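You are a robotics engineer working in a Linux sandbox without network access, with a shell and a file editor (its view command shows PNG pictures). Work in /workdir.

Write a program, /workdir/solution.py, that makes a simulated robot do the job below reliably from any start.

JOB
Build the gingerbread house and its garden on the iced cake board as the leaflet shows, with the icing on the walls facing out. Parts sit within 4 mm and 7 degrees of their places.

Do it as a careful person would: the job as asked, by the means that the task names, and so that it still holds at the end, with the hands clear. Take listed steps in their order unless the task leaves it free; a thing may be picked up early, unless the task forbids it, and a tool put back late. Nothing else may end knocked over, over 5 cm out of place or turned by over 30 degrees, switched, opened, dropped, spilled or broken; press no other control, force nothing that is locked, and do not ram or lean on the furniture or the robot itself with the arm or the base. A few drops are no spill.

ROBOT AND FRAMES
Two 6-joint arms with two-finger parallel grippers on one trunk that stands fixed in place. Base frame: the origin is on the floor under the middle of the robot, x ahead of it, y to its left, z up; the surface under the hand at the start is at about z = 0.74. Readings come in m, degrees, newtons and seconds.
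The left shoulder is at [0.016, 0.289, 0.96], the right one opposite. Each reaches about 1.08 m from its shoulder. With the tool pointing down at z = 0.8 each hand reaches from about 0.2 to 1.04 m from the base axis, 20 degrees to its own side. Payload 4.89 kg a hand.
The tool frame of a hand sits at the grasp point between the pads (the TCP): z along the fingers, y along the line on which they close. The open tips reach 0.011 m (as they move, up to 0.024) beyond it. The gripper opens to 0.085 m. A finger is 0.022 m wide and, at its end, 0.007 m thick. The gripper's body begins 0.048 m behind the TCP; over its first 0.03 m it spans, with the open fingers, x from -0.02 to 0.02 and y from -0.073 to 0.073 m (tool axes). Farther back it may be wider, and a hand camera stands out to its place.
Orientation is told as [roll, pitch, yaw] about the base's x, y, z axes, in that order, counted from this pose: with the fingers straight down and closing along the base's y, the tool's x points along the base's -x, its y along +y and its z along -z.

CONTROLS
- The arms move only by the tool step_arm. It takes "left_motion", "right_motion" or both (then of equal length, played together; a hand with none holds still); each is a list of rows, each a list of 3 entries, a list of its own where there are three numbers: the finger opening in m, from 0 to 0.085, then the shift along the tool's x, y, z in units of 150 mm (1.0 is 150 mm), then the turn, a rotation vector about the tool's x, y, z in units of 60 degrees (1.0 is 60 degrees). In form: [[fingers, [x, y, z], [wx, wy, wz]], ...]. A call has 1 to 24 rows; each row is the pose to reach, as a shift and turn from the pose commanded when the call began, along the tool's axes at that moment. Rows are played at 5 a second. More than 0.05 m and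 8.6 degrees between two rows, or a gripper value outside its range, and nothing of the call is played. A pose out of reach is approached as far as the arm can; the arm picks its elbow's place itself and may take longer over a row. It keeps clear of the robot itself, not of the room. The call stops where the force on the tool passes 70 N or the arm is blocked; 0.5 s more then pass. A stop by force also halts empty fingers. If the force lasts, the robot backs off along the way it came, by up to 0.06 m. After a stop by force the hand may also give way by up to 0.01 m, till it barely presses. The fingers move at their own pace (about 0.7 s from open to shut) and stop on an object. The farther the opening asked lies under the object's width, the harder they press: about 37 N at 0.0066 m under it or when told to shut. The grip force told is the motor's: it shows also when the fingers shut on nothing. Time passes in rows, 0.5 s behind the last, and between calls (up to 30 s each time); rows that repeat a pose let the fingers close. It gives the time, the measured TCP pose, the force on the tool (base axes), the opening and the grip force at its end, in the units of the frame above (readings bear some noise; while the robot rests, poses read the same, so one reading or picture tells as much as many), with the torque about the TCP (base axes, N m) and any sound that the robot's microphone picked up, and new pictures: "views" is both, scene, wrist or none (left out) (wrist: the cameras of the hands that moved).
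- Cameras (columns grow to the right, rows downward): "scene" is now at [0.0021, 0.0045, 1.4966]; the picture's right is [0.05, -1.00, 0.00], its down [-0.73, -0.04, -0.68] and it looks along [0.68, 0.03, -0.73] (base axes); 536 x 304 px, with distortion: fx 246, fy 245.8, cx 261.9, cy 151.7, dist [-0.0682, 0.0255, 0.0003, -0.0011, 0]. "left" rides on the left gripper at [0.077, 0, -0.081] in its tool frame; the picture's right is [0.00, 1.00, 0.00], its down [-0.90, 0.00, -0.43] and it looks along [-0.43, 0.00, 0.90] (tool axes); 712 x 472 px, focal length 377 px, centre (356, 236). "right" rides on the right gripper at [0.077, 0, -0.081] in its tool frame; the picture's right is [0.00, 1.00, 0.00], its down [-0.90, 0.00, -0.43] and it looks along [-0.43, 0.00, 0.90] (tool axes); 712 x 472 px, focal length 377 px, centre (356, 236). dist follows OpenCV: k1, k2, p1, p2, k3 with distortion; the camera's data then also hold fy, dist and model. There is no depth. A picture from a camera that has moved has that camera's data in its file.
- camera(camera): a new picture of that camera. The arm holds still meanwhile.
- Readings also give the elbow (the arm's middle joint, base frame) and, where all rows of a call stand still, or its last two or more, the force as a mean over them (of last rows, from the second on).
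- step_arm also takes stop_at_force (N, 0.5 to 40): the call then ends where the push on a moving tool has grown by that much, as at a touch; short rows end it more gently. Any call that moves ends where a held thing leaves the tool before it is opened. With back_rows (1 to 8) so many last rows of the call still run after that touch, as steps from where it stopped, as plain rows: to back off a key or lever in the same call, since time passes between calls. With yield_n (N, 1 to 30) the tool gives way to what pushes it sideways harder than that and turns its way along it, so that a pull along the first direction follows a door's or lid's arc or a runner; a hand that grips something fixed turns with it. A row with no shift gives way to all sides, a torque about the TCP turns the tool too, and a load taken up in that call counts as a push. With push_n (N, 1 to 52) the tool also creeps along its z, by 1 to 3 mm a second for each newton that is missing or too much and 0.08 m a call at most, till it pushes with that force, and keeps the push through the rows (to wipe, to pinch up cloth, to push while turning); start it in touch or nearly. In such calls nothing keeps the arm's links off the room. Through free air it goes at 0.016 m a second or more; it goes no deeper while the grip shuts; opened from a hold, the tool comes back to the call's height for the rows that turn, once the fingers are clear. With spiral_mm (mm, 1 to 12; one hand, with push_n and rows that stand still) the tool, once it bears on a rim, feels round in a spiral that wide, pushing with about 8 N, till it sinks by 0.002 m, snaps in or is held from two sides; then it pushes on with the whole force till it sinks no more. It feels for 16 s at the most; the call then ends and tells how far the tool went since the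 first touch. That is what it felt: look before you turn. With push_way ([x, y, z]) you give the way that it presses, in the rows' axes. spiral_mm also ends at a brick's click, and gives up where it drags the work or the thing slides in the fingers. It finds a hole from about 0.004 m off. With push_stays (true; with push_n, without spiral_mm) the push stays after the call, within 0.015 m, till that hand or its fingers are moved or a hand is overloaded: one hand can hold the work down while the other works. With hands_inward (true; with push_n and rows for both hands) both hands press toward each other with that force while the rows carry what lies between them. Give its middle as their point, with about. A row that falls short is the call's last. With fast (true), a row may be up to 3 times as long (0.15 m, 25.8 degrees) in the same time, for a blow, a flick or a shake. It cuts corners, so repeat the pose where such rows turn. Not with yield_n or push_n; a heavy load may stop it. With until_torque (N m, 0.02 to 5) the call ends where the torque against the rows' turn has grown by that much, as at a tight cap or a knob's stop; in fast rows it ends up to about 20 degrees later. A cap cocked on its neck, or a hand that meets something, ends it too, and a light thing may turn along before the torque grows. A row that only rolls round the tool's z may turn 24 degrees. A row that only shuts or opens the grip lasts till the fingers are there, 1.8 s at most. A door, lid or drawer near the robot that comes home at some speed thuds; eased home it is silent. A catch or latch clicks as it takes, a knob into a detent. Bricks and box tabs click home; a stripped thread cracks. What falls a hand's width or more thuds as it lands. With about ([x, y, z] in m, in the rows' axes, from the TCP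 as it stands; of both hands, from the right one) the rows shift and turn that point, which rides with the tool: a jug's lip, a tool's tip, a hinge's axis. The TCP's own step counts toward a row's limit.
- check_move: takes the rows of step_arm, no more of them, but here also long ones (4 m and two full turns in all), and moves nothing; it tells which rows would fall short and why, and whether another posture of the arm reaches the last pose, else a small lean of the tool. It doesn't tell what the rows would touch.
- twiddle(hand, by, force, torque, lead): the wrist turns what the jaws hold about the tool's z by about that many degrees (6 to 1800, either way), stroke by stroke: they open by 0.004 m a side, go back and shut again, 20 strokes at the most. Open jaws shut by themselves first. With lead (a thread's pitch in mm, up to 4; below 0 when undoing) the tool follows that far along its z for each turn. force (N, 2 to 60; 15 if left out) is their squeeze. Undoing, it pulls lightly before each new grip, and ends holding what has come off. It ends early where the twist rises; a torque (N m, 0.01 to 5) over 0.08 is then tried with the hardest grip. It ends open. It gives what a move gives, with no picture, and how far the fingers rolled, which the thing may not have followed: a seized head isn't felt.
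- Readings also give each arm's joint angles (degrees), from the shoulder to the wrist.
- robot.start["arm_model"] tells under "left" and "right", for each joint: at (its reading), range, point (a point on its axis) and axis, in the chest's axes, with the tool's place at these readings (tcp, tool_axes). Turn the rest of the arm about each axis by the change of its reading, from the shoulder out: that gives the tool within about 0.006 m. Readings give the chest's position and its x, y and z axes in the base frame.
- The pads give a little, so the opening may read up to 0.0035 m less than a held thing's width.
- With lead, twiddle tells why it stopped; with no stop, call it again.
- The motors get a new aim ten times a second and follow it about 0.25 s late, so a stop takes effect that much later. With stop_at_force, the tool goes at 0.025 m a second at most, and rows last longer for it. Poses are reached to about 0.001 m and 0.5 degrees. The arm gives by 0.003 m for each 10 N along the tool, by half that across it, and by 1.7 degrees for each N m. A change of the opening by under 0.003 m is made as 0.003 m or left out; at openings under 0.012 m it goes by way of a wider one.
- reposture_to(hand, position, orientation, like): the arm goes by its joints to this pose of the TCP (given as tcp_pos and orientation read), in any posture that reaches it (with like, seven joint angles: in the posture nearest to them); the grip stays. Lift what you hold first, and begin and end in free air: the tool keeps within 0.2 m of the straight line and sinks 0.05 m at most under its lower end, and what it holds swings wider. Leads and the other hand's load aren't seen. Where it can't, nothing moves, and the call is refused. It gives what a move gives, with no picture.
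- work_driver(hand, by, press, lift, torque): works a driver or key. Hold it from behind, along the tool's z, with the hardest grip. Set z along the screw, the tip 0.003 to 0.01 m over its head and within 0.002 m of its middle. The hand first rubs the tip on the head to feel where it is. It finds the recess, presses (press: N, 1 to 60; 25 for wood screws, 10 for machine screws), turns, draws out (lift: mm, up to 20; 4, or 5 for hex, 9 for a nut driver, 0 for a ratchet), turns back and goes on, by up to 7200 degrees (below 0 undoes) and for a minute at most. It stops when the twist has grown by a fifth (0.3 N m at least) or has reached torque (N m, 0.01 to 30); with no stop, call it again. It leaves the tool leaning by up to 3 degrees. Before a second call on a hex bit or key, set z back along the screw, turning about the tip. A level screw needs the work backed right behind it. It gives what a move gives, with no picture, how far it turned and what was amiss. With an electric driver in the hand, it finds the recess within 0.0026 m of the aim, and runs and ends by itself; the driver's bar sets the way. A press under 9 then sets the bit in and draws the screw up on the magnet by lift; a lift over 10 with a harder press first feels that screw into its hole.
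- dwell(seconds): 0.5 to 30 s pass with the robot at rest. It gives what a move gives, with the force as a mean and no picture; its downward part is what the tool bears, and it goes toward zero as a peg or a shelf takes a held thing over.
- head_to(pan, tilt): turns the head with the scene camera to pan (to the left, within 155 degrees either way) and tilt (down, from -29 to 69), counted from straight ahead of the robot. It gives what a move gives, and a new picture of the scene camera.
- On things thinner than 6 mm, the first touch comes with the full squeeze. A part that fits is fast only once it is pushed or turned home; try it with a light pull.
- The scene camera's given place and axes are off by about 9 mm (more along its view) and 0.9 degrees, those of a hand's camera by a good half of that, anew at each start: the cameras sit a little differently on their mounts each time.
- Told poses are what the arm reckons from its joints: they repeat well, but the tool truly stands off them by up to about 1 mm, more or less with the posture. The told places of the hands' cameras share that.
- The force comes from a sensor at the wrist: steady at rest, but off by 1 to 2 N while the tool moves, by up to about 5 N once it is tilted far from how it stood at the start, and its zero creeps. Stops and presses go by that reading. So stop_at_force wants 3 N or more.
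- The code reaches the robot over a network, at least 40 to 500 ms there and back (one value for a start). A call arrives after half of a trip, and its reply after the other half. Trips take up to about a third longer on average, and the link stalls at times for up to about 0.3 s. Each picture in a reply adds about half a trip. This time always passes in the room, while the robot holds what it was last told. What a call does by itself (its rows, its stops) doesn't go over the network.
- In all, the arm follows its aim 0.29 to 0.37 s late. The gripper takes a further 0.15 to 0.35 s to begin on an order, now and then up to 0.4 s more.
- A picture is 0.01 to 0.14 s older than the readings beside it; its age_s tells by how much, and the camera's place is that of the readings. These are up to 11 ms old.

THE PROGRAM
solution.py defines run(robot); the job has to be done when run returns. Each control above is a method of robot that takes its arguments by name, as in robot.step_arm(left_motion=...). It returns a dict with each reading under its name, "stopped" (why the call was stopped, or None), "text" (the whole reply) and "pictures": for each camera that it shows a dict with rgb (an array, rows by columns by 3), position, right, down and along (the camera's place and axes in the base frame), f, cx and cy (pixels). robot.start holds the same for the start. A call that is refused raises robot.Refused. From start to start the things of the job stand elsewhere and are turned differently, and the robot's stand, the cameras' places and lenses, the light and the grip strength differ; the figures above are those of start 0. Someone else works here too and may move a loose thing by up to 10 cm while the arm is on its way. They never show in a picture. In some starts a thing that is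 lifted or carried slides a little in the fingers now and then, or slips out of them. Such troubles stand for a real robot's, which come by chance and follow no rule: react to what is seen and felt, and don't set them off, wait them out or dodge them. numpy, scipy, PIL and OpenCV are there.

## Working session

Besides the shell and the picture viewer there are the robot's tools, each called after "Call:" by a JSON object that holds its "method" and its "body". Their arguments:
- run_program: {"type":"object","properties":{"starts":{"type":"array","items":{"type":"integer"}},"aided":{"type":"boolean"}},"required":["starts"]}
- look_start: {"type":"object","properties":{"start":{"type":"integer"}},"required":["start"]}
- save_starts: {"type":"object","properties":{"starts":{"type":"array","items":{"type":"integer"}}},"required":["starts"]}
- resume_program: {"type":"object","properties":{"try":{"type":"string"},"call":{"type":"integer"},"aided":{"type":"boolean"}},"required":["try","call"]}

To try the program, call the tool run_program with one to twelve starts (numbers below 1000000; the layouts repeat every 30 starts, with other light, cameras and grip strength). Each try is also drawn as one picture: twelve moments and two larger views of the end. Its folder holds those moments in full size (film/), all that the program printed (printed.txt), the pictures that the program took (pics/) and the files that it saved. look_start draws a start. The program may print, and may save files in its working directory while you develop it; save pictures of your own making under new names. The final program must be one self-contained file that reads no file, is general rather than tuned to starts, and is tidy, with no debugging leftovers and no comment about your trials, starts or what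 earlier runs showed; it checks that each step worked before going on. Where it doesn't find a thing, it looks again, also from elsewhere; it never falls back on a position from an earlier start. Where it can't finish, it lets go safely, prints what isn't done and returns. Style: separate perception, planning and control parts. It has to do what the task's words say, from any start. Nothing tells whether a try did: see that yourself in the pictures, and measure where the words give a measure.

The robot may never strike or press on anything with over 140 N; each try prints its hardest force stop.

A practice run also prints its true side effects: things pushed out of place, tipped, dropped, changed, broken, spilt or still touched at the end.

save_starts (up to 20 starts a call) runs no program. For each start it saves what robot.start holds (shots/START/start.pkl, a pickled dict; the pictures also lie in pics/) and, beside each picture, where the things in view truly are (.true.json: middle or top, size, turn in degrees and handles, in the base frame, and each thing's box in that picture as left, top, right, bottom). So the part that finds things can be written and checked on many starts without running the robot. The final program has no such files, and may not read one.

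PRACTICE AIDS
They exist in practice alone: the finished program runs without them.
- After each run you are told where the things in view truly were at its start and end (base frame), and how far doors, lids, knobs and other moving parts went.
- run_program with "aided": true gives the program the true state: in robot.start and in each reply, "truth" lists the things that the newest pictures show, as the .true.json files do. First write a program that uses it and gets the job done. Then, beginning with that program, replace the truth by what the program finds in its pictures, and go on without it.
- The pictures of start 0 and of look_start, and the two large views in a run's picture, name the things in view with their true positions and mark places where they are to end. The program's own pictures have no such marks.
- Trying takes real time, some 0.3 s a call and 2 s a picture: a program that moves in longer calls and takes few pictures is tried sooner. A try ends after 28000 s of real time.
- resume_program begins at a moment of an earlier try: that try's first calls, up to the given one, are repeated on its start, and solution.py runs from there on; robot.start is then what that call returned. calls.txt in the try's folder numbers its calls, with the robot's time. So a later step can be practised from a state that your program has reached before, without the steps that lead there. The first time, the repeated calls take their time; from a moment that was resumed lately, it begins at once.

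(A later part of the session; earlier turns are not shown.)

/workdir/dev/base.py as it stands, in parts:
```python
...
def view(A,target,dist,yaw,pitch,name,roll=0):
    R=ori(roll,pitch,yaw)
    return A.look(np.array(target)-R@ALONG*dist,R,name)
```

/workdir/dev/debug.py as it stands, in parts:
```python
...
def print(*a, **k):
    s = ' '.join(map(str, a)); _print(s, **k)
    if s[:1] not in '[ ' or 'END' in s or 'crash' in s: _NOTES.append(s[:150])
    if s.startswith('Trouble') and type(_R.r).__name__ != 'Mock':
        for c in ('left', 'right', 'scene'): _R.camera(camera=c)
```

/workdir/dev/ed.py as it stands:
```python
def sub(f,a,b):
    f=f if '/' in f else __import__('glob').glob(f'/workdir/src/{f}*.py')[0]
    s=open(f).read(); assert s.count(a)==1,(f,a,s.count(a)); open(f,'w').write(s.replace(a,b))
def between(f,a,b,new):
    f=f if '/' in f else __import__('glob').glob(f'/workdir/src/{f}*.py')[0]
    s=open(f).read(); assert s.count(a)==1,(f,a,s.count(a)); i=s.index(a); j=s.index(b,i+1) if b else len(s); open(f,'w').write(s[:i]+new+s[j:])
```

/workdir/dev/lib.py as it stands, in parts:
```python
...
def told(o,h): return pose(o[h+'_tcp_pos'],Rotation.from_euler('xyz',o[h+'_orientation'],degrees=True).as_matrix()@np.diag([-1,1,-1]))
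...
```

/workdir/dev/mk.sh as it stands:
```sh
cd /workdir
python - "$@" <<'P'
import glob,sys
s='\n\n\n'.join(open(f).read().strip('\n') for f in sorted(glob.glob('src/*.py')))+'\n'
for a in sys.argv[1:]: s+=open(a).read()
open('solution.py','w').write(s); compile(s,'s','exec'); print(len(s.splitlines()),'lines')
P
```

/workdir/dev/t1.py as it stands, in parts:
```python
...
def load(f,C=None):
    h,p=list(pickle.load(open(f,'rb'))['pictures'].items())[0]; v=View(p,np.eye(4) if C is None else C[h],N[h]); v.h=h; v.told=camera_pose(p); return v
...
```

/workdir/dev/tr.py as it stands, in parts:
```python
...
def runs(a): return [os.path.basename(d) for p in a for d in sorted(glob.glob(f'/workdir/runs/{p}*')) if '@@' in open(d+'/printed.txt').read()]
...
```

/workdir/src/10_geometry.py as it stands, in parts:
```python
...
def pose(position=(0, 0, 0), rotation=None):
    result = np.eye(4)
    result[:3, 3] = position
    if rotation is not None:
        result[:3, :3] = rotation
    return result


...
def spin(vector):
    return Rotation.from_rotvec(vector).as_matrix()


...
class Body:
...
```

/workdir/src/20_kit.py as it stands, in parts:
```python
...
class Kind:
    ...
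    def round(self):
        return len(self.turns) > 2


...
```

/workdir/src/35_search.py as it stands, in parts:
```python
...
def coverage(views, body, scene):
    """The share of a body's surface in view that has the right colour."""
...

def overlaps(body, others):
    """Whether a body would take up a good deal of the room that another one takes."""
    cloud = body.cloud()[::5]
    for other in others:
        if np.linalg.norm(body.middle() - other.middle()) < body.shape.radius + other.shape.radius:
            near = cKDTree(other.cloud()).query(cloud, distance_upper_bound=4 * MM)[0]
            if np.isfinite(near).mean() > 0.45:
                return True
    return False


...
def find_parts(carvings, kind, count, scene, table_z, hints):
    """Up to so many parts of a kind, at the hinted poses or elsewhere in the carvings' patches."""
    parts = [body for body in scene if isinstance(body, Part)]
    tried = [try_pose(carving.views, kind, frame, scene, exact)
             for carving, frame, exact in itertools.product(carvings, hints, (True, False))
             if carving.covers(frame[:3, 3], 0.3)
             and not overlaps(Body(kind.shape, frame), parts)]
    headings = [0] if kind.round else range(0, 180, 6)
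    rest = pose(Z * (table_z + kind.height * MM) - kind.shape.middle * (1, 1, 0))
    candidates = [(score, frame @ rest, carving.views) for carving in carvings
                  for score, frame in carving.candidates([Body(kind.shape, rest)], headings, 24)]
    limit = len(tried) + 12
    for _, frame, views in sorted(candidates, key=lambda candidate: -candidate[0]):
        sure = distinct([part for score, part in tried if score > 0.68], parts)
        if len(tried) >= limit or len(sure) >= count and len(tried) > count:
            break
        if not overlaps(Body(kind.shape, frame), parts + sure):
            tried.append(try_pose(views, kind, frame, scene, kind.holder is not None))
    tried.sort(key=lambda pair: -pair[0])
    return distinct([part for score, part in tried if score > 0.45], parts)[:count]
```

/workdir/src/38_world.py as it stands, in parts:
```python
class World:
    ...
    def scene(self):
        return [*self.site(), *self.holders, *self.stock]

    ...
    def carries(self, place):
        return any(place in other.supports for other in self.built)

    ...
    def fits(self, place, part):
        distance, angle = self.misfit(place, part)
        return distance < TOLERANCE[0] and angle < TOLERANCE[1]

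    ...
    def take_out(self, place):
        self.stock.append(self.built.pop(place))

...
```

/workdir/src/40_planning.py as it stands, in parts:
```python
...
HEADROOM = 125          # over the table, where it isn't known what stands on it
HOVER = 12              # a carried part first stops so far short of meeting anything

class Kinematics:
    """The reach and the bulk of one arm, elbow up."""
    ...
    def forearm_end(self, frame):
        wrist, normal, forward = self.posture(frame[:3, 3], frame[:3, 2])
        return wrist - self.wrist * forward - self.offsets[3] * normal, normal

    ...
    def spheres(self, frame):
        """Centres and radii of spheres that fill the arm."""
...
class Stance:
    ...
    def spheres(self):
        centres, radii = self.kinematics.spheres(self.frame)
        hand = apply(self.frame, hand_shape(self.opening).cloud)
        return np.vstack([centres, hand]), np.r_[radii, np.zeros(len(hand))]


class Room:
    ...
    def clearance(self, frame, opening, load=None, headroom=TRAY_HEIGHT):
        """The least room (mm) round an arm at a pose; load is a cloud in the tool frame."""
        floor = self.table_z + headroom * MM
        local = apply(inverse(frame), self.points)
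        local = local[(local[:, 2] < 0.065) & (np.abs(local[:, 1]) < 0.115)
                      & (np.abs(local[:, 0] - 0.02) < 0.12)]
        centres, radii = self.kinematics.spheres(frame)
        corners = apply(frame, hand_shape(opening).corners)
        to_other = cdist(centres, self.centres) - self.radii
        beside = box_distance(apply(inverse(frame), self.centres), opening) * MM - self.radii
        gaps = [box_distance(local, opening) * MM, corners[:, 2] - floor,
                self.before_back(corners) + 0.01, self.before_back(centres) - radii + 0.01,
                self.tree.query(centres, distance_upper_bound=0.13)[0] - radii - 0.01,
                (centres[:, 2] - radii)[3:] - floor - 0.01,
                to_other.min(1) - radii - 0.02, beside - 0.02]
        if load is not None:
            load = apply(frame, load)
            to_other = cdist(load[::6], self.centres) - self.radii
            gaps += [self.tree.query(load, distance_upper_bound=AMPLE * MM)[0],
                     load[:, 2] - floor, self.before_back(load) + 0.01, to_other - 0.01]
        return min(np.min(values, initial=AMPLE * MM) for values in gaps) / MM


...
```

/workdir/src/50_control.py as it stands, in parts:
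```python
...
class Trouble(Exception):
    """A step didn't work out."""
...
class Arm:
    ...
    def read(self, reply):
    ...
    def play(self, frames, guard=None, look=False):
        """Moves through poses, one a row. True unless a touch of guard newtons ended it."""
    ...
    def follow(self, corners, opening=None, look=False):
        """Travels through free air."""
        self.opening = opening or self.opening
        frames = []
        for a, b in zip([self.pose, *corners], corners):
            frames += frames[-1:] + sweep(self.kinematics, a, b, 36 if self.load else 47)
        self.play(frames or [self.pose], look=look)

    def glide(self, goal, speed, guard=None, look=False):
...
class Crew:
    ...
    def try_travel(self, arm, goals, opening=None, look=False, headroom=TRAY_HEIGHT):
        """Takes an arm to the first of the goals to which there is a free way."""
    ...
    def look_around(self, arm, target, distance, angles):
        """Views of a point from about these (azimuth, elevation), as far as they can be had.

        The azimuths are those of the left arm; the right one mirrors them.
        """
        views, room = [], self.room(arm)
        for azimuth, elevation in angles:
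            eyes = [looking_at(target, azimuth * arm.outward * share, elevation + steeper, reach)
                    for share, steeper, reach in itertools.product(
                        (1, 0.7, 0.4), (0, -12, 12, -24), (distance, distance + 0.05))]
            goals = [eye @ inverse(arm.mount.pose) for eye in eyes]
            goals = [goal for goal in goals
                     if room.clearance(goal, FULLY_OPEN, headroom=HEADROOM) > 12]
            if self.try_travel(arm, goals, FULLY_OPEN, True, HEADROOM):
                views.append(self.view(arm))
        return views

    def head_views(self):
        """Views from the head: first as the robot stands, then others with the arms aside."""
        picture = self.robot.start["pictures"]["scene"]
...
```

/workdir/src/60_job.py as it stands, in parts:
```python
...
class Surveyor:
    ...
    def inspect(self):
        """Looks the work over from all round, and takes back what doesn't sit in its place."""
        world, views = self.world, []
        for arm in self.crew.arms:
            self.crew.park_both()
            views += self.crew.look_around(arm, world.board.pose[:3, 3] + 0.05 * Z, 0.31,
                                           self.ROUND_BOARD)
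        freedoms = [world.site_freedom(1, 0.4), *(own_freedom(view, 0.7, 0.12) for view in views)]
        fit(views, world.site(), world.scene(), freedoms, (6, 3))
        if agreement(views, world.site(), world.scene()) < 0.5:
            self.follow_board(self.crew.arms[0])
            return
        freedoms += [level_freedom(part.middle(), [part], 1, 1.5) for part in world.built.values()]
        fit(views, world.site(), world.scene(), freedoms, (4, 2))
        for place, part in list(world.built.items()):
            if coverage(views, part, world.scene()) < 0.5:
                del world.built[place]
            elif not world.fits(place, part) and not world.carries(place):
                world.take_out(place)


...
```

View /workdir/v/a.png

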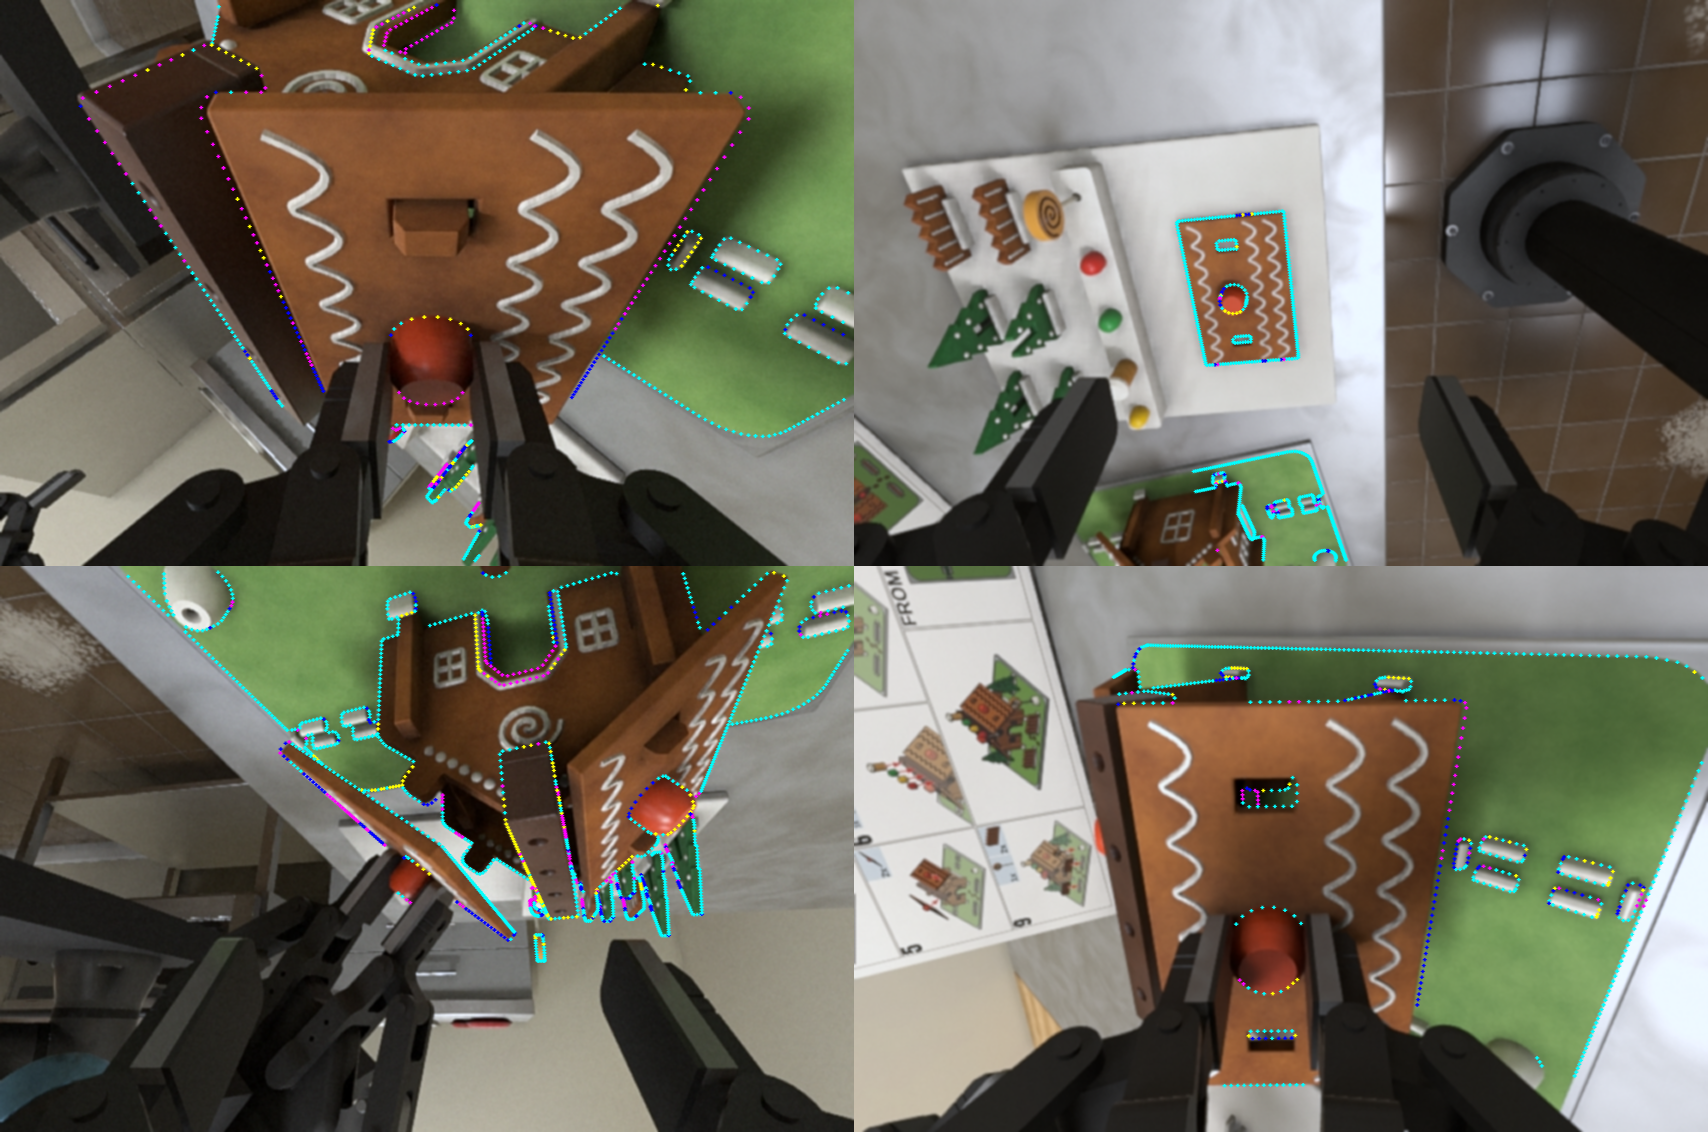

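```bash
cd /workdir && export OMP_NUM_THREADS=1 OPENBLAS_NUM_THREADS=1 && grep -v '^@@' runs/018_start136/printed.txt | grep -B2 -A1 'get through' | cut -c1-160 | head -40; cat > /tmp/f.py <<'E'
import sys; sys.argv=sys.argv[:1]; __name__='x'
exec(open('/workdir/dev/tr.py').read())
for r in runs(['018']):
    log,SN,get=load(r); st=log[0][3]
    chest=pose(st["chest position"], np.array(st["chest axes"]).T)
    for (n0,_,_,o0),(n,name,kw,o) in zip(log,log[1:]):
        for side in('left','right'):
            if side+'_motion' in kw and side+'_tcp_pos' in o0 and not o['stopped']:
                row=kw[side+'_motion'][0]; goal=told(o0,side)@pose(np.array(row[1])*.15,spin(np.radians(np.array(row[2])*60)))
                d,a=gap(goal,told(o,side))
                if d>.004 or a>2:
                    k=Kinematics(st['arm_model'][side],chest); c,rad=k.spheres(goal); c2,_=k.spheres(told(o,side))
                    print(r,n,side,round(d*1000),round(a,1),'from',o0[side+'_tcp_pos'],'goal',goal[:3,3],'dir',goal[:3,2],'got',o[side+'_tcp_pos'],o[side+'_joint angles'],'span',np.linalg.norm(k.forearm_end(goal)[0]).round(3),np.linalg.norm(k.forearm_end(told(o,side))[0]).round(3))
print(st['arm_model']['right']['range'])
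E
python /tmp/f.py
```

```text
[246 524s c49] search 4 
[246 524s c49] search 4 low tr:0.78 low tr:0.79 fence:0.62 tall t:0.74 tall t:0.77 fence:0.49 yellow:0.67 green :0.82 red gu:0.79 lollip:0.72
Trouble: the right arm didn't get through ().
[257 552s c53] PLAN 8 green gumdrop right lean 0 at [-0.  -0.  26.5] rolls -10 -22 cost 6.3
Trouble: the right arm didn't get through ().
[271 582s c55] search 4 low tr:0.76 low tr:0.76 fence:0.56 tall t:0.78 tall t:0.80 fence:0.54 yellow:0.67 red gu:0.76 lollip:0.89 green :0.82
--
[527 1114s c111] search 4 
[527 1114s c111] search 4 
Trouble: the right arm didn't get through ().
[545 1165s c114] search 4 
--
[579 1262s c119] search 4 
[579 1262s c119] search 4 
Trouble: the right arm didn't get through ().
[597 1312s c122] search 4 
--
[191 387s c41]    !  crash [-3.2, 1.7, 0.8] [-0.1, 0.2, -0.9]
Trouble: the fingers got no hold of the chimney.
Trouble: the right arm didn't get through ().
Trouble: the right arm didn't get through ().
Trouble: the right arm didn't get through ().
Trouble: the right arm didn't get through ().
Not done: the place of a chimney isn't filled.
018_start136 254 right 94 24.7 from [0.3373, -0.2098, 0.9929] goal [ 0.16 -0.04  1.18] dir [ 0.61 -0.22 -0.76] got [0.0784, -0.088, 1.1756] [84.0, -19.5, 0.0, 104.5, 80.6, 119.1, 82.1] span 0.524 0.501
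018_start136 535 right 93 24.5 from [0.3372, -0.2104, 0.9932] goal [ 0.16 -0.04  1.18] dir [ 0.61 -0.22 -0.76] got [0.0793, -0.0874, 1.1761] [83.7, -19.4, 0.0, 104.4, 80.5, 118.8, 82.1] span 0.524 0.502
018_start136 587 right 90 24.1 from [0.338, -0.2094, 0.9931] goal [ 0.16 -0.04  1.18] dir [ 0.61 -0.22 -0.76] got [0.0821, -0.0865, 1.1763] [83.4, -19.4, 0.0, 104.5, 80.9, 119.1, 82.2] span 0.524 0.501
[[-170.0, 170.0], [-95.0, 112.0], [0.0, 0.0], [2.0, 164.0], [-66.0, 273.0], [-170.0, 170.0], [-175.0, 175.0]]
```

```bash
cd /workdir && export OMP_NUM_THREADS=1 OPENBLAS_NUM_THREADS=1 && cat > /tmp/f.py <<'E'
import sys; sys.argv=sys.argv[:1]; __name__='x'
exec(open('/workdir/dev/tr.py').read())
for r in runs(['017','018']):
    log,SN,get=load(r); st=log[0][3]
    chest=pose(st["chest position"], np.array(st["chest axes"]).T); L=[]
    for side in('left','right'):
        k=Kinematics(st['arm_model'][side],chest)
        for n,name,kw,o in log:
            if side+'_motion' in kw:
                c,rad=k.spheres(told(o,side)); d=np.hypot(c[:,0],c[:,1])-rad; i=d.argmin()
                L.append((round(d[i],3),n,side[0],int(i),round(c[i,2],2),o[side+'_joint angles'][0]))
    print(r,[tuple(map(lambda x:x if isinstance(x,str) else float(x),l)) for l in sorted(L)[:2]])
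E
python /tmp/f.py
```

```text
017_start115 [(0.116, 10.0, 'r', 5.0, 1.31, 47.9), (0.14, 254.0, 'l', 5.0, 1.3, 42.0)]
017_start116 [(0.095, 10.0, 'r', 5.0, 1.33, 60.0), (0.111, 18.0, 'l', 5.0, 1.33, -55.1)]
017_start117 [(0.109, 10.0, 'r', 5.0, 1.31, 49.9), (0.156, 146.0, 'r', 4.0, 1.24, 37.7)]
017_start118 [(0.133, 312.0, 'l', 18.0, 1.03, 48.3), (0.139, 153.0, 'l', 5.0, 1.32, 42.0)]
017_start119 [(0.081, 268.0, 'l', 5.0, 1.3, 56.9), (0.106, 267.0, 'l', 5.0, 1.32, 51.7)]
017_start120 [(0.116, 10.0, 'r', 5.0, 1.32, 49.0), (0.163, 366.0, 'r', 4.0, 1.24, 35.7)]
017_start121 [(0.149, 19.0, 'r', 5.0, 1.31, 39.8), (0.156, 135.0, 'l', 3.0, 1.1, 37.6)]
017_start122 [(0.128, 10.0, 'r', 5.0, 1.35, 61.2), (0.135, 79.0, 'r', 18.0, 1.04, 47.3)]
017_start124 [(0.12, 10.0, 'r', 5.0, 1.31, 46.9), (0.157, 143.0, 'r', 4.0, 1.23, 37.4)]
017_start125 [(0.118, 10.0, 'r', 4.0, 1.2, 47.2), (0.13, 82.0, 'r', 5.0, 1.32, 44.7)]
017_start126 [(0.125, 10.0, 'r', 5.0, 1.35, 55.3), (0.141, 262.0, 'l', 5.0, 1.33, 42.1)]
017_start127 [(0.093, 10.0, 'r', 5.0, 1.32, 59.8), (0.137, 324.0, 'r', 5.0, 1.31, 42.6)]
018_start128 [(0.146, 7.0, 'r', 5.0, 1.32, 40.4), (0.146, 401.0, 'r', 5.0, 1.34, 41.5)]
018_start129 [(0.139, 7.0, 'r', 5.0, 1.34, 43.8), (0.145, 413.0, 'r', 5.0, 1.35, 45.1)]
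018_start130 [(0.123, 7.0, 'r', 5.0, 1.32, 46.5), (0.124, 396.0, 'r', 5.0, 1.33, 47.1)]
018_start131 [(0.138, 15.0, 'r', 5.0, 1.29, 42.6), (0.15, 421.0, 'r', 4.0, 1.22, 39.4)]
018_start132 [(0.158, 2.0, 'l', 4.0, 1.23, 37.1), (0.16, 411.0, 'l', 4.0, 1.25, 36.9)]
018_start133 [(0.044, 425.0, 'r', 18.0, 1.1, 70.4), (0.047, 426.0, 'r', 18.0, 1.14, 66.4)]
018_start134 [(0.135, 7.0, 'r', 5.0, 1.32, 43.1), (0.135, 425.0, 'r', 5.0, 1.33, 44.1)]
018_start135 [(0.124, 265.0, 'l', 5.0, 1.33, 46.8), (0.134, 163.0, 'l', 3.0, 1.08, 43.6)]
018_start136 [(0.002, 640.0, 'r', 18.0, 1.11, 70.9), (0.006, 587.0, 'r', 21.0, 1.39, 83.4)]
018_start137 [(0.145, 269.0, 'l', 5.0, 1.31, 40.7), (0.147, 2.0, 'l', 5.0, 1.34, 40.6)]
018_start138 [(0.138, 27.0, 'r', 5.0, 1.35, -36.5), (0.14, 282.0, 'l', 5.0, 1.32, 41.8)]
018_start139 [(0.102, 313.0, 'l', 18.0, 1.02, 53.9), (0.122, 164.0, 'l', 5.0, 1.32, 46.6)]
```

```bash
cd /workdir && export OMP_NUM_THREADS=1 OPENBLAS_NUM_THREADS=1 && python - <<'E'
exec(open('dev/ed.py').read())
sub('40','''HOVER = 12  ''','''TRUNK_RADIUS = 100      # the robot's own trunk and neck
HOVER = 12  ''')
sub('40','''                (centres[:, 2] - radii)[3:] - floor - 0.01,
''','''                (centres[:, 2] - radii)[3:] - floor - 0.01,
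                (np.hypot(*centres.T[:2]) - radii)[9:] - TRUNK_RADIUS * MM,
''')
sub('50','''        self.play(frames or [self.pose], look=look)
''','''        if not self.play(frames or [self.pose], look=look):
            raise Trouble(f"the {self.side} arm was stopped on its way")
''')
sub('50','''            if self.try_travel(arm, goals, FULLY_OPEN, True, HEADROOM):
                views.append(self.view(arm))
''','''            try:
                if self.try_travel(arm, goals, FULLY_OPEN, True, HEADROOM):
                    views.append(self.view(arm))
            except Trouble as trouble:
                print(f"One view less: {trouble}.")
''')
sub('60','''        for place, part in list(world.built.items()):
            if coverage(views, part, world.scene()) < 0.5:
                del world.built[place]
            elif not world.fits(place, part) and not world.carries(place):
                world.take_out(place)
''','''        for place in [place for place in world.built if not world.carries(place)]:
            if coverage(views, world.built[place], world.scene()) < 0.5:
                del world.built[place]
            elif not world.fits(place, world.built[place]):
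                world.take_out(place)
''')
sub('35','''def overlaps(body, others):
    """Whether a body would take up a good deal of the room that another one takes."""''','''def overlaps(body, others, share=0.45):
    """Whether over this share of a body would lie where another one is."""''')
sub('35','np.isfinite(near).mean() > 0.45','np.isfinite(near).mean() > share')
sub('35','if not overlaps(Body(kind.shape, frame), parts + sure):','if not overlaps(Body(kind.shape, frame), parts + sure, 0.2):')
E
sh dev/mk.sh dev/debug.py; head -30 dev/mock.py | cut -c1-220; (timeout 560 python dev/mock.py 16:a > /tmp/ma.txt 2>&1 & timeout 560 python dev/mock.py 13:b > /tmp/mb.txt 2>&1; wait; grep -v '^\[\|^ ' /tmp/ma.txt /tmp/mb.txt | cut -c1-200; tail -n2 /tmp/ma.txt /tmp/mb.txt | cut -c1-300)
```

```text
2151 lines
import sys,os
exec(open('/workdir/dev/lib.py').read())
RGB={WHITE:(1.25,1.25,1.22),BLACK:(.17,.16,.15),LAWN:(.7,.92,.53),BROWN:(.7,.47,.36),GINGER:(.85,.54,.32),CHOCOLATE:(.5,.38,.33),AMBER:(.9,.65,.34),GREEN:(.31,.58,.34),RED:(1.2,.42,.35),YELLOW:(1.25,1.03,.24)}
NOM=pose([.077,0,-.081],np.array([[0,1,0],[-.9026,0,-.4305],[-.4305,0,.9026]]).T); NOM[:3,:3]=Rotation.from_matrix(NOM[:3,:3]).as_matrix()
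def iced(k):
    ex=[]
    for side,(x0,x1),(z0,z1),on in k.icing:
        if on:
            for s in (-1,1):
                for z in np.linspace(z0+1,z1-1,3): ex.append(block((min(s*x0,s*x1),side*4-.5,z-1.4),(max(s*x0,s*x1),side*4+.5,z+1.4),WHITE))
                for x in np.linspace(x0+1,x1-1,2): ex.append(block((s*x-1.2,side*4-.5,z0),(s*x+1.2,side*4+.5,z1),WHITE))
    return Shape(k.shape.solids+ex) if ex else k.shape
class Mock:
    offline=True
    class Refused(Exception): pass
    def __init__(s,n,events=()):
        s.rng=np.random.default_rng(n); st=pickle.load(open(f'/workdir/shots/{n%30}/start.pkl','rb')); s.st=st; s.events=list(events)
        s.K=make_kinds(); s.places=make_places(s.K); s.board,s.parts=true_layout(n,s.K,board_shape()); s.holders=[Body(p.kind.holder,p.pose) for p in s.parts if p.kind.holder]; s.home={p:p.pose for p in s.parts}; s.look=
        H=('left','right'); s.cmd={h:told(st,h) for h in H}; s.tcp=dict(s.cmd); s.open={h:85. for h in H}; s.held={h:None for h in H}; s.t=0; s.pics=0; s.calls=0; s.store={}
        s.mount={h:NOM@pose(s.rng.normal(0,.004,3),spin(s.rng.normal(0,.006,3))) for h in H}; s.kin={h:Kinematics(st['arm_model'][h],pose([0,0,.96])) for h in H}
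        s.start={**st,**s.reply(H)}; s.start['pictures']['scene']=st['pictures']['scene']; s.hits=[]
    def true(s,h): p=s.tcp[h][:3,3]; return pose(.0005*np.sin(p[[1,2,0]]*7+(h=='left')*2+s.tcp[h][:3,0]))@s.tcp[h]
    def pic(s,h):
        s.pics+=1; T=s.tcp[h]@NOM; d=dict(position=T[:3,3],right=T[:3,0],down=T[:3,1],along=T[:3,2],f=376.8,cx=356.,cy=236.,rgb=np.zeros((472,712,3)))
        col,own,sh=render(Camera(d,s.true(h)@s.mount[h]),[s.board]+s.holders+[Body(s.look[p.kind],p.pose) for p in s.parts]+[Body(hand_shape(round(s.open[g])),s.true(g)) for g in s.tcp],2)
        im=np.array([RGB[c] for c in range(10)]+[(1,1,1)],np.float32)[col]*sh[:,:,None]
        im=cv2.GaussianBlur(cv2.resize(im,(712,472),interpolation=cv2.INTER_AREA),(0,0),.7)*np.float32([180,170,158]); d['rgb']=np.clip(im,0,255).astype(np.uint8); s.store[f'{s.calls:03d}_{h}']=cv2.imencode('.png',d['rgb
    def reply(s,cams=(),stopped=None):
        o=dict(stopped=stopped,time_s=s.t,pictures={h:s.pic(h) for h in cams})
        for h,T in s.tcp.items():
/tmp/ma.txt:EVENT slip door
/tmp/ma.txt:Trouble: the door gable slipped out of the fingers.
/tmp/ma.txt:EVENT moved ridge
/tmp/ma.txt:Trouble: the ridge bar isn't where it was.
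/tmp/ma.txt:EVENT moved roof
/tmp/ma.txt:EVENT slip green
/tmp/ma.txt:Trouble: the green gumdrop doesn't sit in the fingers as it should.
/tmp/ma.txt:EVENT knock low
/tmp/ma.txt:EVENT slip fence
/tmp/ma.txt:Trouble: the fence doesn't sit in the fingers as it should.
/tmp/ma.txt:Not done: a low tree half is 5.8 mm and 1° off.
/tmp/ma.txt:18 of 18 parts are built in.
/tmp/ma.txt:MOCK 16 placed 18 maxerr [2.2 2.3 3.6 2.4 1.  0.8] sim 868 pics 206 calls 454 hits [(93, 'left', 'door gable'), (212, 'right', 'green gumdrop'), (219, 'right', 'green gumdrop'), (300, 'rig
/tmp/mb.txt:EVENT board
/tmp/mb.txt:EVENT board
/tmp/mb.txt:Followed board [ 555.    32.   748.4    0.     0.  -172. ]
/tmp/mb.txt:EVENT knock roof
/tmp/mb.txt:Trouble: the roof panel doesn't seem to sit in its place.
/tmp/mb.txt:EVENT board
/tmp/mb.txt:Followed board [ 525.3   41.7  748.7   -0.     0.  -164.1]
/tmp/mb.txt:18 of 18 parts are built in.
/tmp/mb.txt:MOCK 13 placed 19 maxerr [0.7 2.3 1.  2.4 2.7 0.5] sim 792 pics 199 calls 412 hits [(146, 'left', 'roof panel')] real 127
==> /tmp/ma.txt <==
[454 868s c122] END built 18
MOCK 16 placed 18 maxerr [2.2 2.3 3.6 2.4 1.  0.8] sim 868 pics 206 calls 454 hits [(93, 'left', 'door gable'), (212, 'right', 'green gumdrop'), (219, 'right', 'green gumdrop'), (300, 'right', 'low tree half'), (301, 'right', 'low tree half'), (369, 'right', 'fence'), (378, 'right', 'fence')] real 1

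==> /tmp/mb.txt <==
[412 792s c125] END built 18
MOCK 13 placed 19 maxerr [0.7 2.3 1.  2.4 2.7 0.5] sim 792 pics 199 calls 412 hits [(146, 'left', 'roof panel')] real 127
```

Call:
{"method": "run_program", "body": {"starts": [140,141,142,143,144,145,146,147,148,149,153,163]}}

```text
start 140: the program ran to its end; ended at 958 s after 463 calls; force stops 0; side effects: none; picture: runs/026_start140/film.png
truly, at the start (base frame, m): iced cake board middle [0.491, 0.122, 0.752], turned -5.0 degrees; side wall middle [0.476, 0.433, 0.781], turned -87.0 degrees; side wall middle [0.526, 0.436, 0.781], turned -87.0 degrees; door gable middle [0.586, 0.439, 0.799], turned -87.0 degrees; window gable middle [0.646, 0.443, 0.799], turned -87.0 degrees; roof panel middle [0.403, 0.428, 0.761], turned -87.0 degrees; roof panel middle [0.465, -0.276, 0.761], turned -101.0 degrees; chocolate ridge bar middle [0.44, 0.28, 0.763], turned 84.0 degrees; gumdrop middle [0.545, -0.28, 0.777], turned -90.0 degrees; gumdrop middle [0.545, -0.13, 0.777], turned -90.0 degrees; gumdrop middle [0.545, -0.23, 0.777], turned -90.0 degrees; wafer chimney middle [0.545, -0.18, 0.785], turned -90.0 degrees; swirl lollipop middle [0.546, -0.33, 0.794], turned -90.0 degrees; low tree half middle [0.61, -0.145, 0.78], turned -90.0 degrees; tall tree half middle [0.66, -0.145, 0.789], turned -90.0 degrees; low tree half middle [0.61, -0.23, 0.78], turned -90.0 degrees
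truly, at the end (base frame, m): iced cake board middle [0.491, 0.122, 0.752], turned -5.0 degrees; side wall middle [0.448, 0.154, 0.779], turned -95.0 degrees; side wall middle [0.538, 0.145, 0.779], turned 85.0 degrees; door gable middle [0.489, 0.104, 0.797], turned -5.0 degrees; window gable middle [0.497, 0.195, 0.797], turned 175.0 degrees; roof panel middle [0.442, 0.155, 0.825], turned -95.0 degrees; roof panel middle [0.544, 0.144, 0.825], turned 85.0 degrees; chocolate ridge bar middle [0.494, 0.15, 0.846], turned -5.0 degrees; gumdrop middle [0.49, 0.102, 0.863], turned -65.0 degrees; gumdrop middle [0.492, 0.134, 0.863], turned -65.0 degrees; gumdrop middle [0.495, 0.165, 0.863], turned -65.0 degrees; wafer chimney middle [0.498, 0.198, 0.871], turned -65.0 degrees; swirl lollipop middle [0.608, 0.041, 0.789], turned -5.0 degrees; low tree half middle [0.606, 0.139, 0.778], turned -5.0 degrees; tall tree half middle [0.382, 0.16, 0.787], turned -96.0 degrees; low tree half middle [0.382, 0.16, 0.778], turned -6.0 degrees
                                                                                                                                                                                                                                                 
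                                                                                                                                                                                                                                                                                                                                                                                                                                                                                                                    
                                                                                                                                                                                                                                                                                                                                                                                                                                                                                                                    
                                                                                                                                                                                                                                                                                                                                                                                                                                                                                                                    
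                                                                                                                                                                                                                                                                                                                                                                                                                                                                                                                    
Trouble: a move of the left arm was refused (row 12 steps farther than a row can; nothing moved).
Trouble: a move of the left arm was refused (row 14 steps farther than a row can; nothing moved).
18 of 18 parts are built in.
[461 958s c110] END built 18

start 141: the program ran to its end; ended at 821 s after 439 calls; force stops 0; side effects: none; picture: runs/026_start141/film.png
truly, at the start (base frame, m): iced cake board middle [0.654, 0.084, 0.752], turned 179.0 degrees; side wall middle [0.584, 0.466, 0.781], turned -80.0 degrees; side wall middle [0.633, 0.475, 0.781], turned -80.0 degrees; door gable middle [0.692, 0.485, 0.799], turned -80.0 degrees; window gable middle [0.751, 0.496, 0.799], turned -80.0 degrees; roof panel middle [0.512, 0.454, 0.761], turned -80.0 degrees; roof panel middle [0.54, -0.18, 0.761], turned -90.0 degrees; chocolate ridge bar middle [0.63, 0.348, 0.763], turned -80.0 degrees; gumdrop middle [0.645, -0.23, 0.777], turned -90.0 degrees; gumdrop middle [0.645, -0.08, 0.777], turned -90.0 degrees; gumdrop middle [0.645, -0.18, 0.777], turned -90.0 degrees; wafer chimney middle [0.645, -0.13, 0.785], turned -90.0 degrees; swirl lollipop middle [0.646, -0.28, 0.794], turned -90.0 degrees; low tree half middle [0.71, -0.095, 0.78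], turned -90.0 degrees; tall tree half middle [0.76, -0.095, 0.789], turned -90.0 degrees; low tree half middle [0.71, -0.18, 0.78], turned -90.0 degrees
truly, at the end (base frame, m): iced cake board middle [0.654, 0.084, 0.752], turned 179.0 degrees; side wall middle [0.699, 0.055, 0.779], turned 89.0 degrees; side wall middle [0.609, 0.056, 0.779], turned -91.0 degrees; door gable middle [0.655, 0.101, 0.797], turned 179.0 degrees; window gable middle [0.653, 0.011, 0.797], turned 179.0 degrees; roof panel middle [0.705, 0.054, 0.825], turned 89.0 degrees; roof panel middle [0.603, 0.058, 0.825], turned -91.0 degrees; chocolate ridge bar middle [0.654, 0.056, 0.846], turned 179.0 degrees; gumdrop middle [0.655, 0.104, 0.863], turned -61.0 degrees; gumdrop middle [0.654, 0.072, 0.863], turned -61.0 degrees; gumdrop middle [0.653, 0.04, 0.863], turned -61.0 degrees; wafer chimney middle [0.653, 0.008, 0.871], turned -91.0 degrees; swirl lollipop middle [0.535, 0.155, 0.789], turned -1.0 degrees; low tree half middle [0.765, 0.054, 0.778], turned 179.0 degrees; tall tree half middle [0.765, 0.053, 0.787], turned -91.0 degrees; low tree half middle [0.542, 0.058, 0.778], turned -1.0 degrees
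                                                                                                                                                                                                                                                                                                                                                                                                                                                     
                                                                                                                                                                                                                                                                                                                                                                                                                                                                                                                    
                                                                                                                                                                                                                                                                                                                                                                                                                                                                                                                    
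                                                                                                                                                                                                                                                                                                                                                                                                                                                                                                                    
                                                                                                                                                                                                                                                                                                                                                                                                                                                                                                                    
18 of 18 parts are built in.
[439 821s c104] END built 18

start 142: the program ran to its end; ended at 882 s after 455 calls; force stops 0; side effects: none; picture: runs/026_start142/film.png
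truly, at the start (base frame, m): iced cake board middle [0.497, 0.002, 0.752], turned 178.0 degrees; side wall middle [0.473, 0.398, 0.781], turned -85.0 degrees; side wall middle [0.522, 0.403, 0.781], turned -85.0 degrees; door gable middle [0.582, 0.408, 0.799], turned -85.0 degrees; window gable middle [0.642, 0.413, 0.799], turned -85.0 degrees; roof panel middle [0.375, 0.46, 0.761], turned -75.0 degrees; roof panel middle [0.44, -0.28, 0.761], turned -90.0 degrees; chocolate ridge bar middle [0.589, 0.278, 0.763], turned -49.0 degrees; gumdrop middle [0.545, -0.33, 0.777], turned -90.0 degrees; gumdrop middle [0.545, -0.18, 0.777], turned -90.0 degrees; gumdrop middle [0.545, -0.28, 0.777], turned -90.0 degrees; wafer chimney middle [0.545, -0.23, 0.785], turned -90.0 degrees; swirl lollipop middle [0.546, -0.38, 0.794], turned -90.0 degrees; low tree half middle [0.61, -0.195, 0.78], turned -90.0 degrees; tall tree half middle [0.66, -0.195, 0.789], turned -90.0 degrees; low tree half middle [0.61, -0.28, 0.78], turned -90.0 degrees
truly, at the end (base frame, m): iced cake board middle [0.497, 0.002, 0.752], turned 178.0 degrees; side wall middle [0.541, -0.027, 0.779], turned 88.0 degrees; side wall middle [0.451, -0.025, 0.779], turned -92.0 degrees; door gable middle [0.498, 0.019, 0.797], turned 178.0 degrees; window gable middle [0.495, -0.07, 0.797], turned 178.0 degrees; roof panel middle [0.547, -0.027, 0.825], turned 88.0 degrees; roof panel middle [0.445, -0.024, 0.825], turned -92.0 degrees; chocolate ridge bar middle [0.496, -0.026, 0.846], turned 178.0 degrees; gumdrop middle [0.497, 0.022, 0.863], turned -62.0 degrees; gumdrop middle [0.496, -0.011, 0.863], turned -62.0 degrees; gumdrop middle [0.496, -0.043, 0.863], turned -62.0 degrees; wafer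 chimney middle [0.494, -0.075, 0.871], turned -61.0 degrees; swirl lollipop middle [0.379, 0.079, 0.789], turned -2.0 degrees; low tree half middle [0.608, -0.029, 0.778], turned -2.0 degrees; tall tree half middle [0.609, -0.029, 0.787], turned -92.0 degrees; low tree half middle [0.384, -0.021, 0.778], turned -2.0 degrees
                                                                                                                                                                                                                                                                                                                                                                                                         
                                                                                                                                                                                                                                                                                                                                                                                                                                                                                                                    
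                                                                                                                                                                                                                                                                                                                                                                                                                                                                                                                    
                                                                                                                                                                                                                                                                                                                                                                                                                                                                                                                    
                                                                                                                                                                                                                                                                                                                                                                                                                                                                                                                    
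Trouble: the roof panel isn't where it was.
18 of 18 parts are built in.
[455 882s c107] END built 18

start 143: the program ran to its end; ended at 854 s after 441 calls; force stops 0; side effects: none; picture: runs/026_start143/film.png
truly, at the start (base frame, m): iced cake board middle [0.644, 0.032, 0.752], turned -86.0 degrees; side wall middle [0.637, 0.384, 0.781], turned -93.0 degrees; side wall middle [0.687, 0.381, 0.781], turned -93.0 degrees; door gable middle [0.747, 0.379, 0.799], turned -93.0 degrees; window gable middle [0.807, 0.376, 0.799], turned -93.0 degrees; roof panel middle [0.555, 0.334, 0.761], turned -79.0 degrees; roof panel middle [0.59, -0.28, 0.761], turned -90.0 degrees; chocolate ridge bar middle [0.727, 0.238, 0.763], turned 77.0 degrees; gumdrop middle [0.695, -0.33, 0.777], turned -90.0 degrees; gumdrop middle [0.695, -0.18, 0.777], turned -90.0 degrees; gumdrop middle [0.695, -0.28, 0.777], turned -90.0 degrees; wafer chimney middle [0.695, -0.23, 0.785], turned -90.0 degrees; swirl lollipop middle [0.696, -0.38, 0.794], turned -90.0 degrees; low tree half middle [0.76, -0.195, 0.78], turned -90.0 degrees; tall tree half middle [0.81, -0.195, 0.789], turned -90.0 degrees; low tree half middle [0.76, -0.28, 0.78], turned -90.0 degrees
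truly, at the end (base frame, m): iced cake board middle [0.644, 0.032, 0.752], turned -86.0 degrees; side wall middle [0.669, 0.079, 0.779], turned -176.0 degrees; side wall middle [0.676, -0.011, 0.779], turned 4.0 degrees; door gable middle [0.628, 0.031, 0.797], turned -85.0 degrees; window gable middle [0.717, 0.037, 0.797], turned -86.0 degrees; roof panel middle [0.668, 0.085, 0.825], turned -176.0 degrees; roof panel middle [0.677, -0.017, 0.825], turned 4.0 degrees; chocolate ridge bar middle [0.673, 0.034, 0.846], turned 94.0 degrees; gumdrop middle [0.625, 0.03, 0.863], turned -26.0 degrees; gumdrop middle [0.657, 0.032, 0.863], turned -56.0 degrees; gumdrop middle [0.689, 0.035, 0.863], turned -56.0 degrees; wafer chimney middle [0.721, 0.038, 0.871], turned -86.0 degrees; swirl lollipop middle [0.582, -0.095, 0.789], turned -86.0 degrees; low tree half middle [0.665, 0.146, 0.778], turned -86.0 degrees; tall tree half middle [0.665, 0.146, 0.787], turned 4.0 degrees; low tree half middle [0.681, -0.078, 0.778], turned -86.0 degrees
                                                                                                                                                                                                                                                                                                                                                                                                         
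                                                                                                                                                                                                                                                                                                                                                                                                                                                                                                                    
                                                                                                                                                                                                                                                                                                                                                                                                                                                                                                                    
                                                                                                                                                                                                                                                                                                                                                                                                                                                                                                                    
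                                                                                                                                                                                                                                                                                                                                                                                                                                                                                                                    
Trouble: the roof panel isn't where it was.
18 of 18 parts are built in.
[441 854s c102] END built 18

start 144: the program ran to its end; ended at 899 s after 438 calls; force stops 0; side effects: none; picture: runs/026_start144/film.png
truly, at the start (base frame, m): iced cake board middle [0.679, 0.084, 0.752], turned 6.0 degrees; side wall middle [0.633, 0.433, 0.781], turned -91.0 degrees; side wall middle [0.683, 0.432, 0.781], turned -91.0 degrees; door gable middle [0.743, 0.431, 0.799], turned -91.0 degrees; window gable middle [0.803, 0.43, 0.799], turned -91.0 degrees; roof panel middle [0.549, 0.454, 0.761], turned 112.0 degrees; roof panel middle [0.6, -0.181, 0.761], turned 102.0 degrees; chocolate ridge bar middle [0.656, 0.308, 0.763], turned -91.0 degrees; gumdrop middle [0.695, -0.28, 0.777], turned -90.0 degrees; gumdrop middle [0.695, -0.13, 0.777], turned -90.0 degrees; gumdrop middle [0.695, -0.23, 0.777], turned -90.0 degrees; wafer chimney middle [0.695, -0.18, 0.785], turned -90.0 degrees; swirl lollipop middle [0.696, -0.33, 0.794], turned -90.0 degrees; low tree half middle [0.76, -0.145, 0.78], turned -90.0 degrees; tall tree half middle [0.81, -0.145, 0.789], turned -90.0 degrees; low tree half middle [0.76, -0.23, 0.78], turned -90.0 degrees
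truly, at the end (base frame, m): iced cake board middle [0.679, 0.084, 0.752], turned 6.0 degrees; side wall middle [0.631, 0.107, 0.779], turned -85.0 degrees; side wall middle [0.721, 0.116, 0.779], turned 95.0 degrees; door gable middle [0.68, 0.067, 0.797], turned 6.0 degrees; window gable middle [0.672, 0.156, 0.797], turned -174.0 degrees; roof panel middle [0.625, 0.107, 0.825], turned -85.0 degrees; roof panel middle [0.727, 0.116, 0.825], turned 95.0 degrees; chocolate ridge bar middle [0.676, 0.111, 0.846], turned -175.0 degrees; gumdrop middle [0.68, 0.064, 0.863], turned -54.0 degrees; gumdrop middle [0.678, 0.095, 0.863], turned -55.0 degrees; gumdrop middle [0.675, 0.127, 0.863], turned -55.0 degrees; wafer chimney middle [0.673, 0.159, 0.871], turned -55.0 degrees; swirl lollipop middle [0.809, 0.027, 0.789], turned 6.0 degrees; low tree half middle [0.787, 0.123, 0.778], turned 6.0 degrees; tall tree half middle [0.565, 0.1, 0.787], turned -84.0 degrees; low tree half middle [0.565, 0.1, 0.778], turned 6.0 degrees
                                                                                                                                                                                                                                                                                                                                                                                                                                                     
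                                                                                                                                                                                                                                                                                                                                                                                                                                                                                                                    
                                                                                                                                                                                                                                                                                                                                                                                                                                                                                                                    
                                                                                                                                                                                                                                                                                                                                                                                                                                                                                                                    
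                                                                                                                                                                                                                                                                                                                                                                                                                                                                                                                    
18 of 18 parts are built in.
[438 898s c105] END built 18

start 145: the program ran to its end; ended at 888 s after 430 calls; force stops 0; side effects: none; picture: runs/026_start145/film.png
truly, at the start (base frame, m): iced cake board middle [0.686, 0.035, 0.752], turned -88.0 degrees; side wall middle [0.637, 0.376, 0.781], turned -89.0 degrees; side wall middle [0.687, 0.377, 0.781], turned -89.0 degrees; door gable middle [0.746, 0.378, 0.799], turned -89.0 degrees; window gable middle [0.806, 0.379, 0.799], turned -89.0 degrees; roof panel middle [0.547, 0.314, 0.761], turned -180.0 degrees; roof panel middle [0.59, -0.28, 0.761], turned -90.0 degrees; chocolate ridge bar middle [0.664, 0.252, 0.763], turned -89.0 degrees; gumdrop middle [0.695, -0.33, 0.777], turned -90.0 degrees; gumdrop middle [0.695, -0.18, 0.777], turned -90.0 degrees; gumdrop middle [0.695, -0.28, 0.777], turned -90.0 degrees; wafer chimney middle [0.695, -0.23, 0.785], turned -90.0 degrees; swirl lollipop middle [0.696, -0.38, 0.794], turned -90.0 degrees; low tree half middle [0.76, -0.195, 0.78], turned -90.0 degrees; tall tree half middle [0.81, -0.195, 0.789], turned -90.0 degrees; low tree half middle [0.76, -0.28, 0.78], turned -90.0 degrees
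truly, at the end (base frame, m): iced cake board middle [0.686, 0.035, 0.752], turned -88.0 degrees; side wall middle [0.713, 0.08, 0.779], turned -178.0 degrees; side wall middle [0.715, -0.01, 0.779], turned 2.0 degrees; door gable middle [0.669, 0.034, 0.797], turned -89.0 degrees; window gable middle [0.759, 0.036, 0.797], turned -89.0 degrees; roof panel middle [0.713, 0.086, 0.825], turned -179.0 degrees; roof panel middle [0.715, -0.016, 0.825], turned 1.0 degrees; chocolate ridge bar middle [0.713, 0.035, 0.846], turned -88.0 degrees; gumdrop middle [0.665, 0.033, 0.863], turned -28.0 degrees; gumdrop middle [0.698, 0.034, 0.863], turned -58.0 degrees; gumdrop middle [0.729, 0.035, 0.863], turned -58.0 degrees; wafer chimney middle [0.761, 0.038, 0.871], turned -58.0 degrees; swirl lollipop middle [0.62, -0.091, 0.789], turned -88.0 degrees; low tree half middle [0.711, 0.148, 0.778], turned -88.0 degrees; tall tree half middle [0.711, 0.148, 0.787], turned 2.0 degrees; low tree half middle [0.718, -0.076, 0.778], turned -88.0 degrees
                                                                                                                                                                                                                                                                                                                                                                                                                                                      
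                                                                                                                                                                                                                                                                                                                                                                                                                                                                                                                    
                                                                                                                                                                                                                                                                                                                                                                                                                                                                                                                    
                                                                                                                                                                                                                                                                                                                                                                                                                                                                                                                    
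                                                                                                                                                                                                                                                                                                                                                                                                                                                                                                                    
18 of 18 parts are built in.
[430 888s c98] END built 18

start 146: the program ran to its end; ended at 858 s after 438 calls; force stops 0; side effects: none; picture: runs/026_start146/film.png
truly, at the start (base frame, m): iced cake board middle [0.544, 0.08, 0.752], turned -91.0 degrees; side wall middle [0.485, 0.453, 0.781], turned -92.0 degrees; side wall middle [0.535, 0.451, 0.781], turned -92.0 degrees; door gable middle [0.595, 0.449, 0.799], turned -92.0 degrees; window gable middle [0.655, 0.447, 0.799], turned -92.0 degrees; roof panel middle [0.379, 0.424, 0.761], turned -4.0 degrees; roof panel middle [0.441, -0.277, 0.761], turned 85.0 degrees; chocolate ridge bar middle [0.546, 0.328, 0.763], turned 108.0 degrees; wafer chimney middle [0.532, -0.183, 0.785], turned -89.0 degrees; swirl lollipop middle [0.536, -0.333, 0.794], turned -89.0 degrees; low tree half middle [0.596, -0.147, 0.78], turned -89.0 degrees; tall tree half middle [0.646, -0.146, 0.789], turned -89.0 degrees; low tree half middle [0.598, -0.232, 0.78], turned -89.0 degrees; tall tree half middle [0.648, -0.231, 0.789], turned -89.0 degrees; biscuit fence middle [0.599, -0.317, 0.768], turned -89.0 degrees; biscuit fence middle [0.649, -0.316, 0.768], turned -89.0 degrees
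truly, at the end (base frame, m): iced cake board middle [0.544, 0.08, 0.752], turned -91.0 degrees; side wall middle [0.573, 0.124, 0.779], turned 179.0 degrees; side wall middle [0.571, 0.034, 0.779], turned -1.0 degrees; door gable middle [0.528, 0.08, 0.797], turned -91.0 degrees; window gable middle [0.618, 0.078, 0.797], turned -91.0 degrees; roof panel middle [0.574, 0.13, 0.825], turned 179.0 degrees; roof panel middle [0.571, 0.027, 0.825], turned -1.0 degrees; chocolate ridge bar middle [0.572, 0.079, 0.846], turned 89.0 degrees; gumdrop middle [0.524, 0.08, 0.863], turned -31.0 degrees; gumdrop middle [0.556, 0.079, 0.863], turned -62.0 degrees; gumdrop middle [0.588, 0.078, 0.863], turned -61.0 degrees; wafer chimney middle [0.621, 0.078, 0.871], turned -61.0 degrees; swirl lollipop middle [0.473, -0.038, 0.789], turned -91.0 degrees; low tree half middle [0.575, 0.192, 0.778], turned -91.0 degrees; tall tree half middle [0.57, -0.034, 0.787], turned -2.0 degrees; low tree half middle [0.569, -0.033, 0.778], turned -92.0 degrees
                                                                                                                                                                                                                                                                                                                                                                                                                                                     
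                                                                                                                                                                                                                                                                                                                                                                                                                                                                                                                    
                                                                                                                                                                                                                                                                                                                                                                                                                                                                                                                    
                                                                                                                                                                                                                                                                                                                                                                                                                                                                                                                    
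                                                                                                                                                                                                                                                                                                                                                                                                                                                                                                                    
18 of 18 parts are built in.
[438 858s c105] END built 18

start 147: the program ran to its end; ended at 1071 s after 593 calls; force stops 0; side effects: none; picture: runs/026_start147/film.png
truly, at the start (base frame, m): iced cake board middle [0.663, 0.046, 0.752], turned 176.0 degrees; side wall middle [0.64, 0.429, 0.781], turned -76.0 degrees; side wall middle [0.689, 0.441, 0.781], turned -76.0 degrees; door gable middle [0.747, 0.456, 0.799], turned -76.0 degrees; window gable middle [0.805, 0.471, 0.799], turned -76.0 degrees; roof panel middle [0.552, 0.395, 0.761], turned 90.0 degrees; roof panel middle [0.593, -0.189, 0.761], turned -111.0 degrees; chocolate ridge bar middle [0.695, 0.314, 0.763], turned -76.0 degrees; gumdrop middle [0.695, -0.28, 0.777], turned -90.0 degrees; gumdrop middle [0.695, -0.13, 0.777], turned -90.0 degrees; gumdrop middle [0.695, -0.23, 0.777], turned -90.0 degrees; wafer chimney middle [0.695, -0.18, 0.785], turned -90.0 degrees; swirl lollipop middle [0.696, -0.33, 0.794], turned -90.0 degrees; low tree half middle [0.76, -0.145, 0.78], turned -90.0 degrees; tall tree half middle [0.81, -0.145, 0.789], turned -90.0 degrees; low tree half middle [0.76, -0.23, 0.78], turned -90.0 degrees
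truly, at the end (base frame, m): iced cake board middle [0.662, 0.046, 0.752], turned 176.0 degrees; side wall middle [0.705, 0.015, 0.779], turned 86.0 degrees; side wall middle [0.616, 0.021, 0.779], turned -94.0 degrees; door gable middle [0.664, 0.063, 0.797], turned 176.0 degrees; window gable middle [0.657, -0.026, 0.797], turned 176.0 degrees; roof panel middle [0.61, 0.022, 0.825], turned -94.0 degrees; roof panel middle [0.712, 0.015, 0.825], turned 86.0 degrees; chocolate ridge bar middle [0.661, 0.019, 0.846], turned 176.0 degrees; gumdrop middle [0.664, 0.068, 0.863], turned -64.0 degrees; gumdrop middle [0.663, 0.034, 0.863], turned -64.0 degrees; gumdrop middle [0.66, 0.003, 0.863], turned -64.0 degrees; wafer chimney middle [0.659, -0.029, 0.871], turned -64.0 degrees; swirl lollipop middle [0.547, 0.124, 0.789], turned -4.0 degrees; low tree half middle [0.549, 0.025, 0.778], turned -4.0 degrees; tall tree half middle [0.772, 0.012, 0.787], turned -93.0 degrees; low tree half middle [0.772, 0.011, 0.778], turned -3.0 degrees
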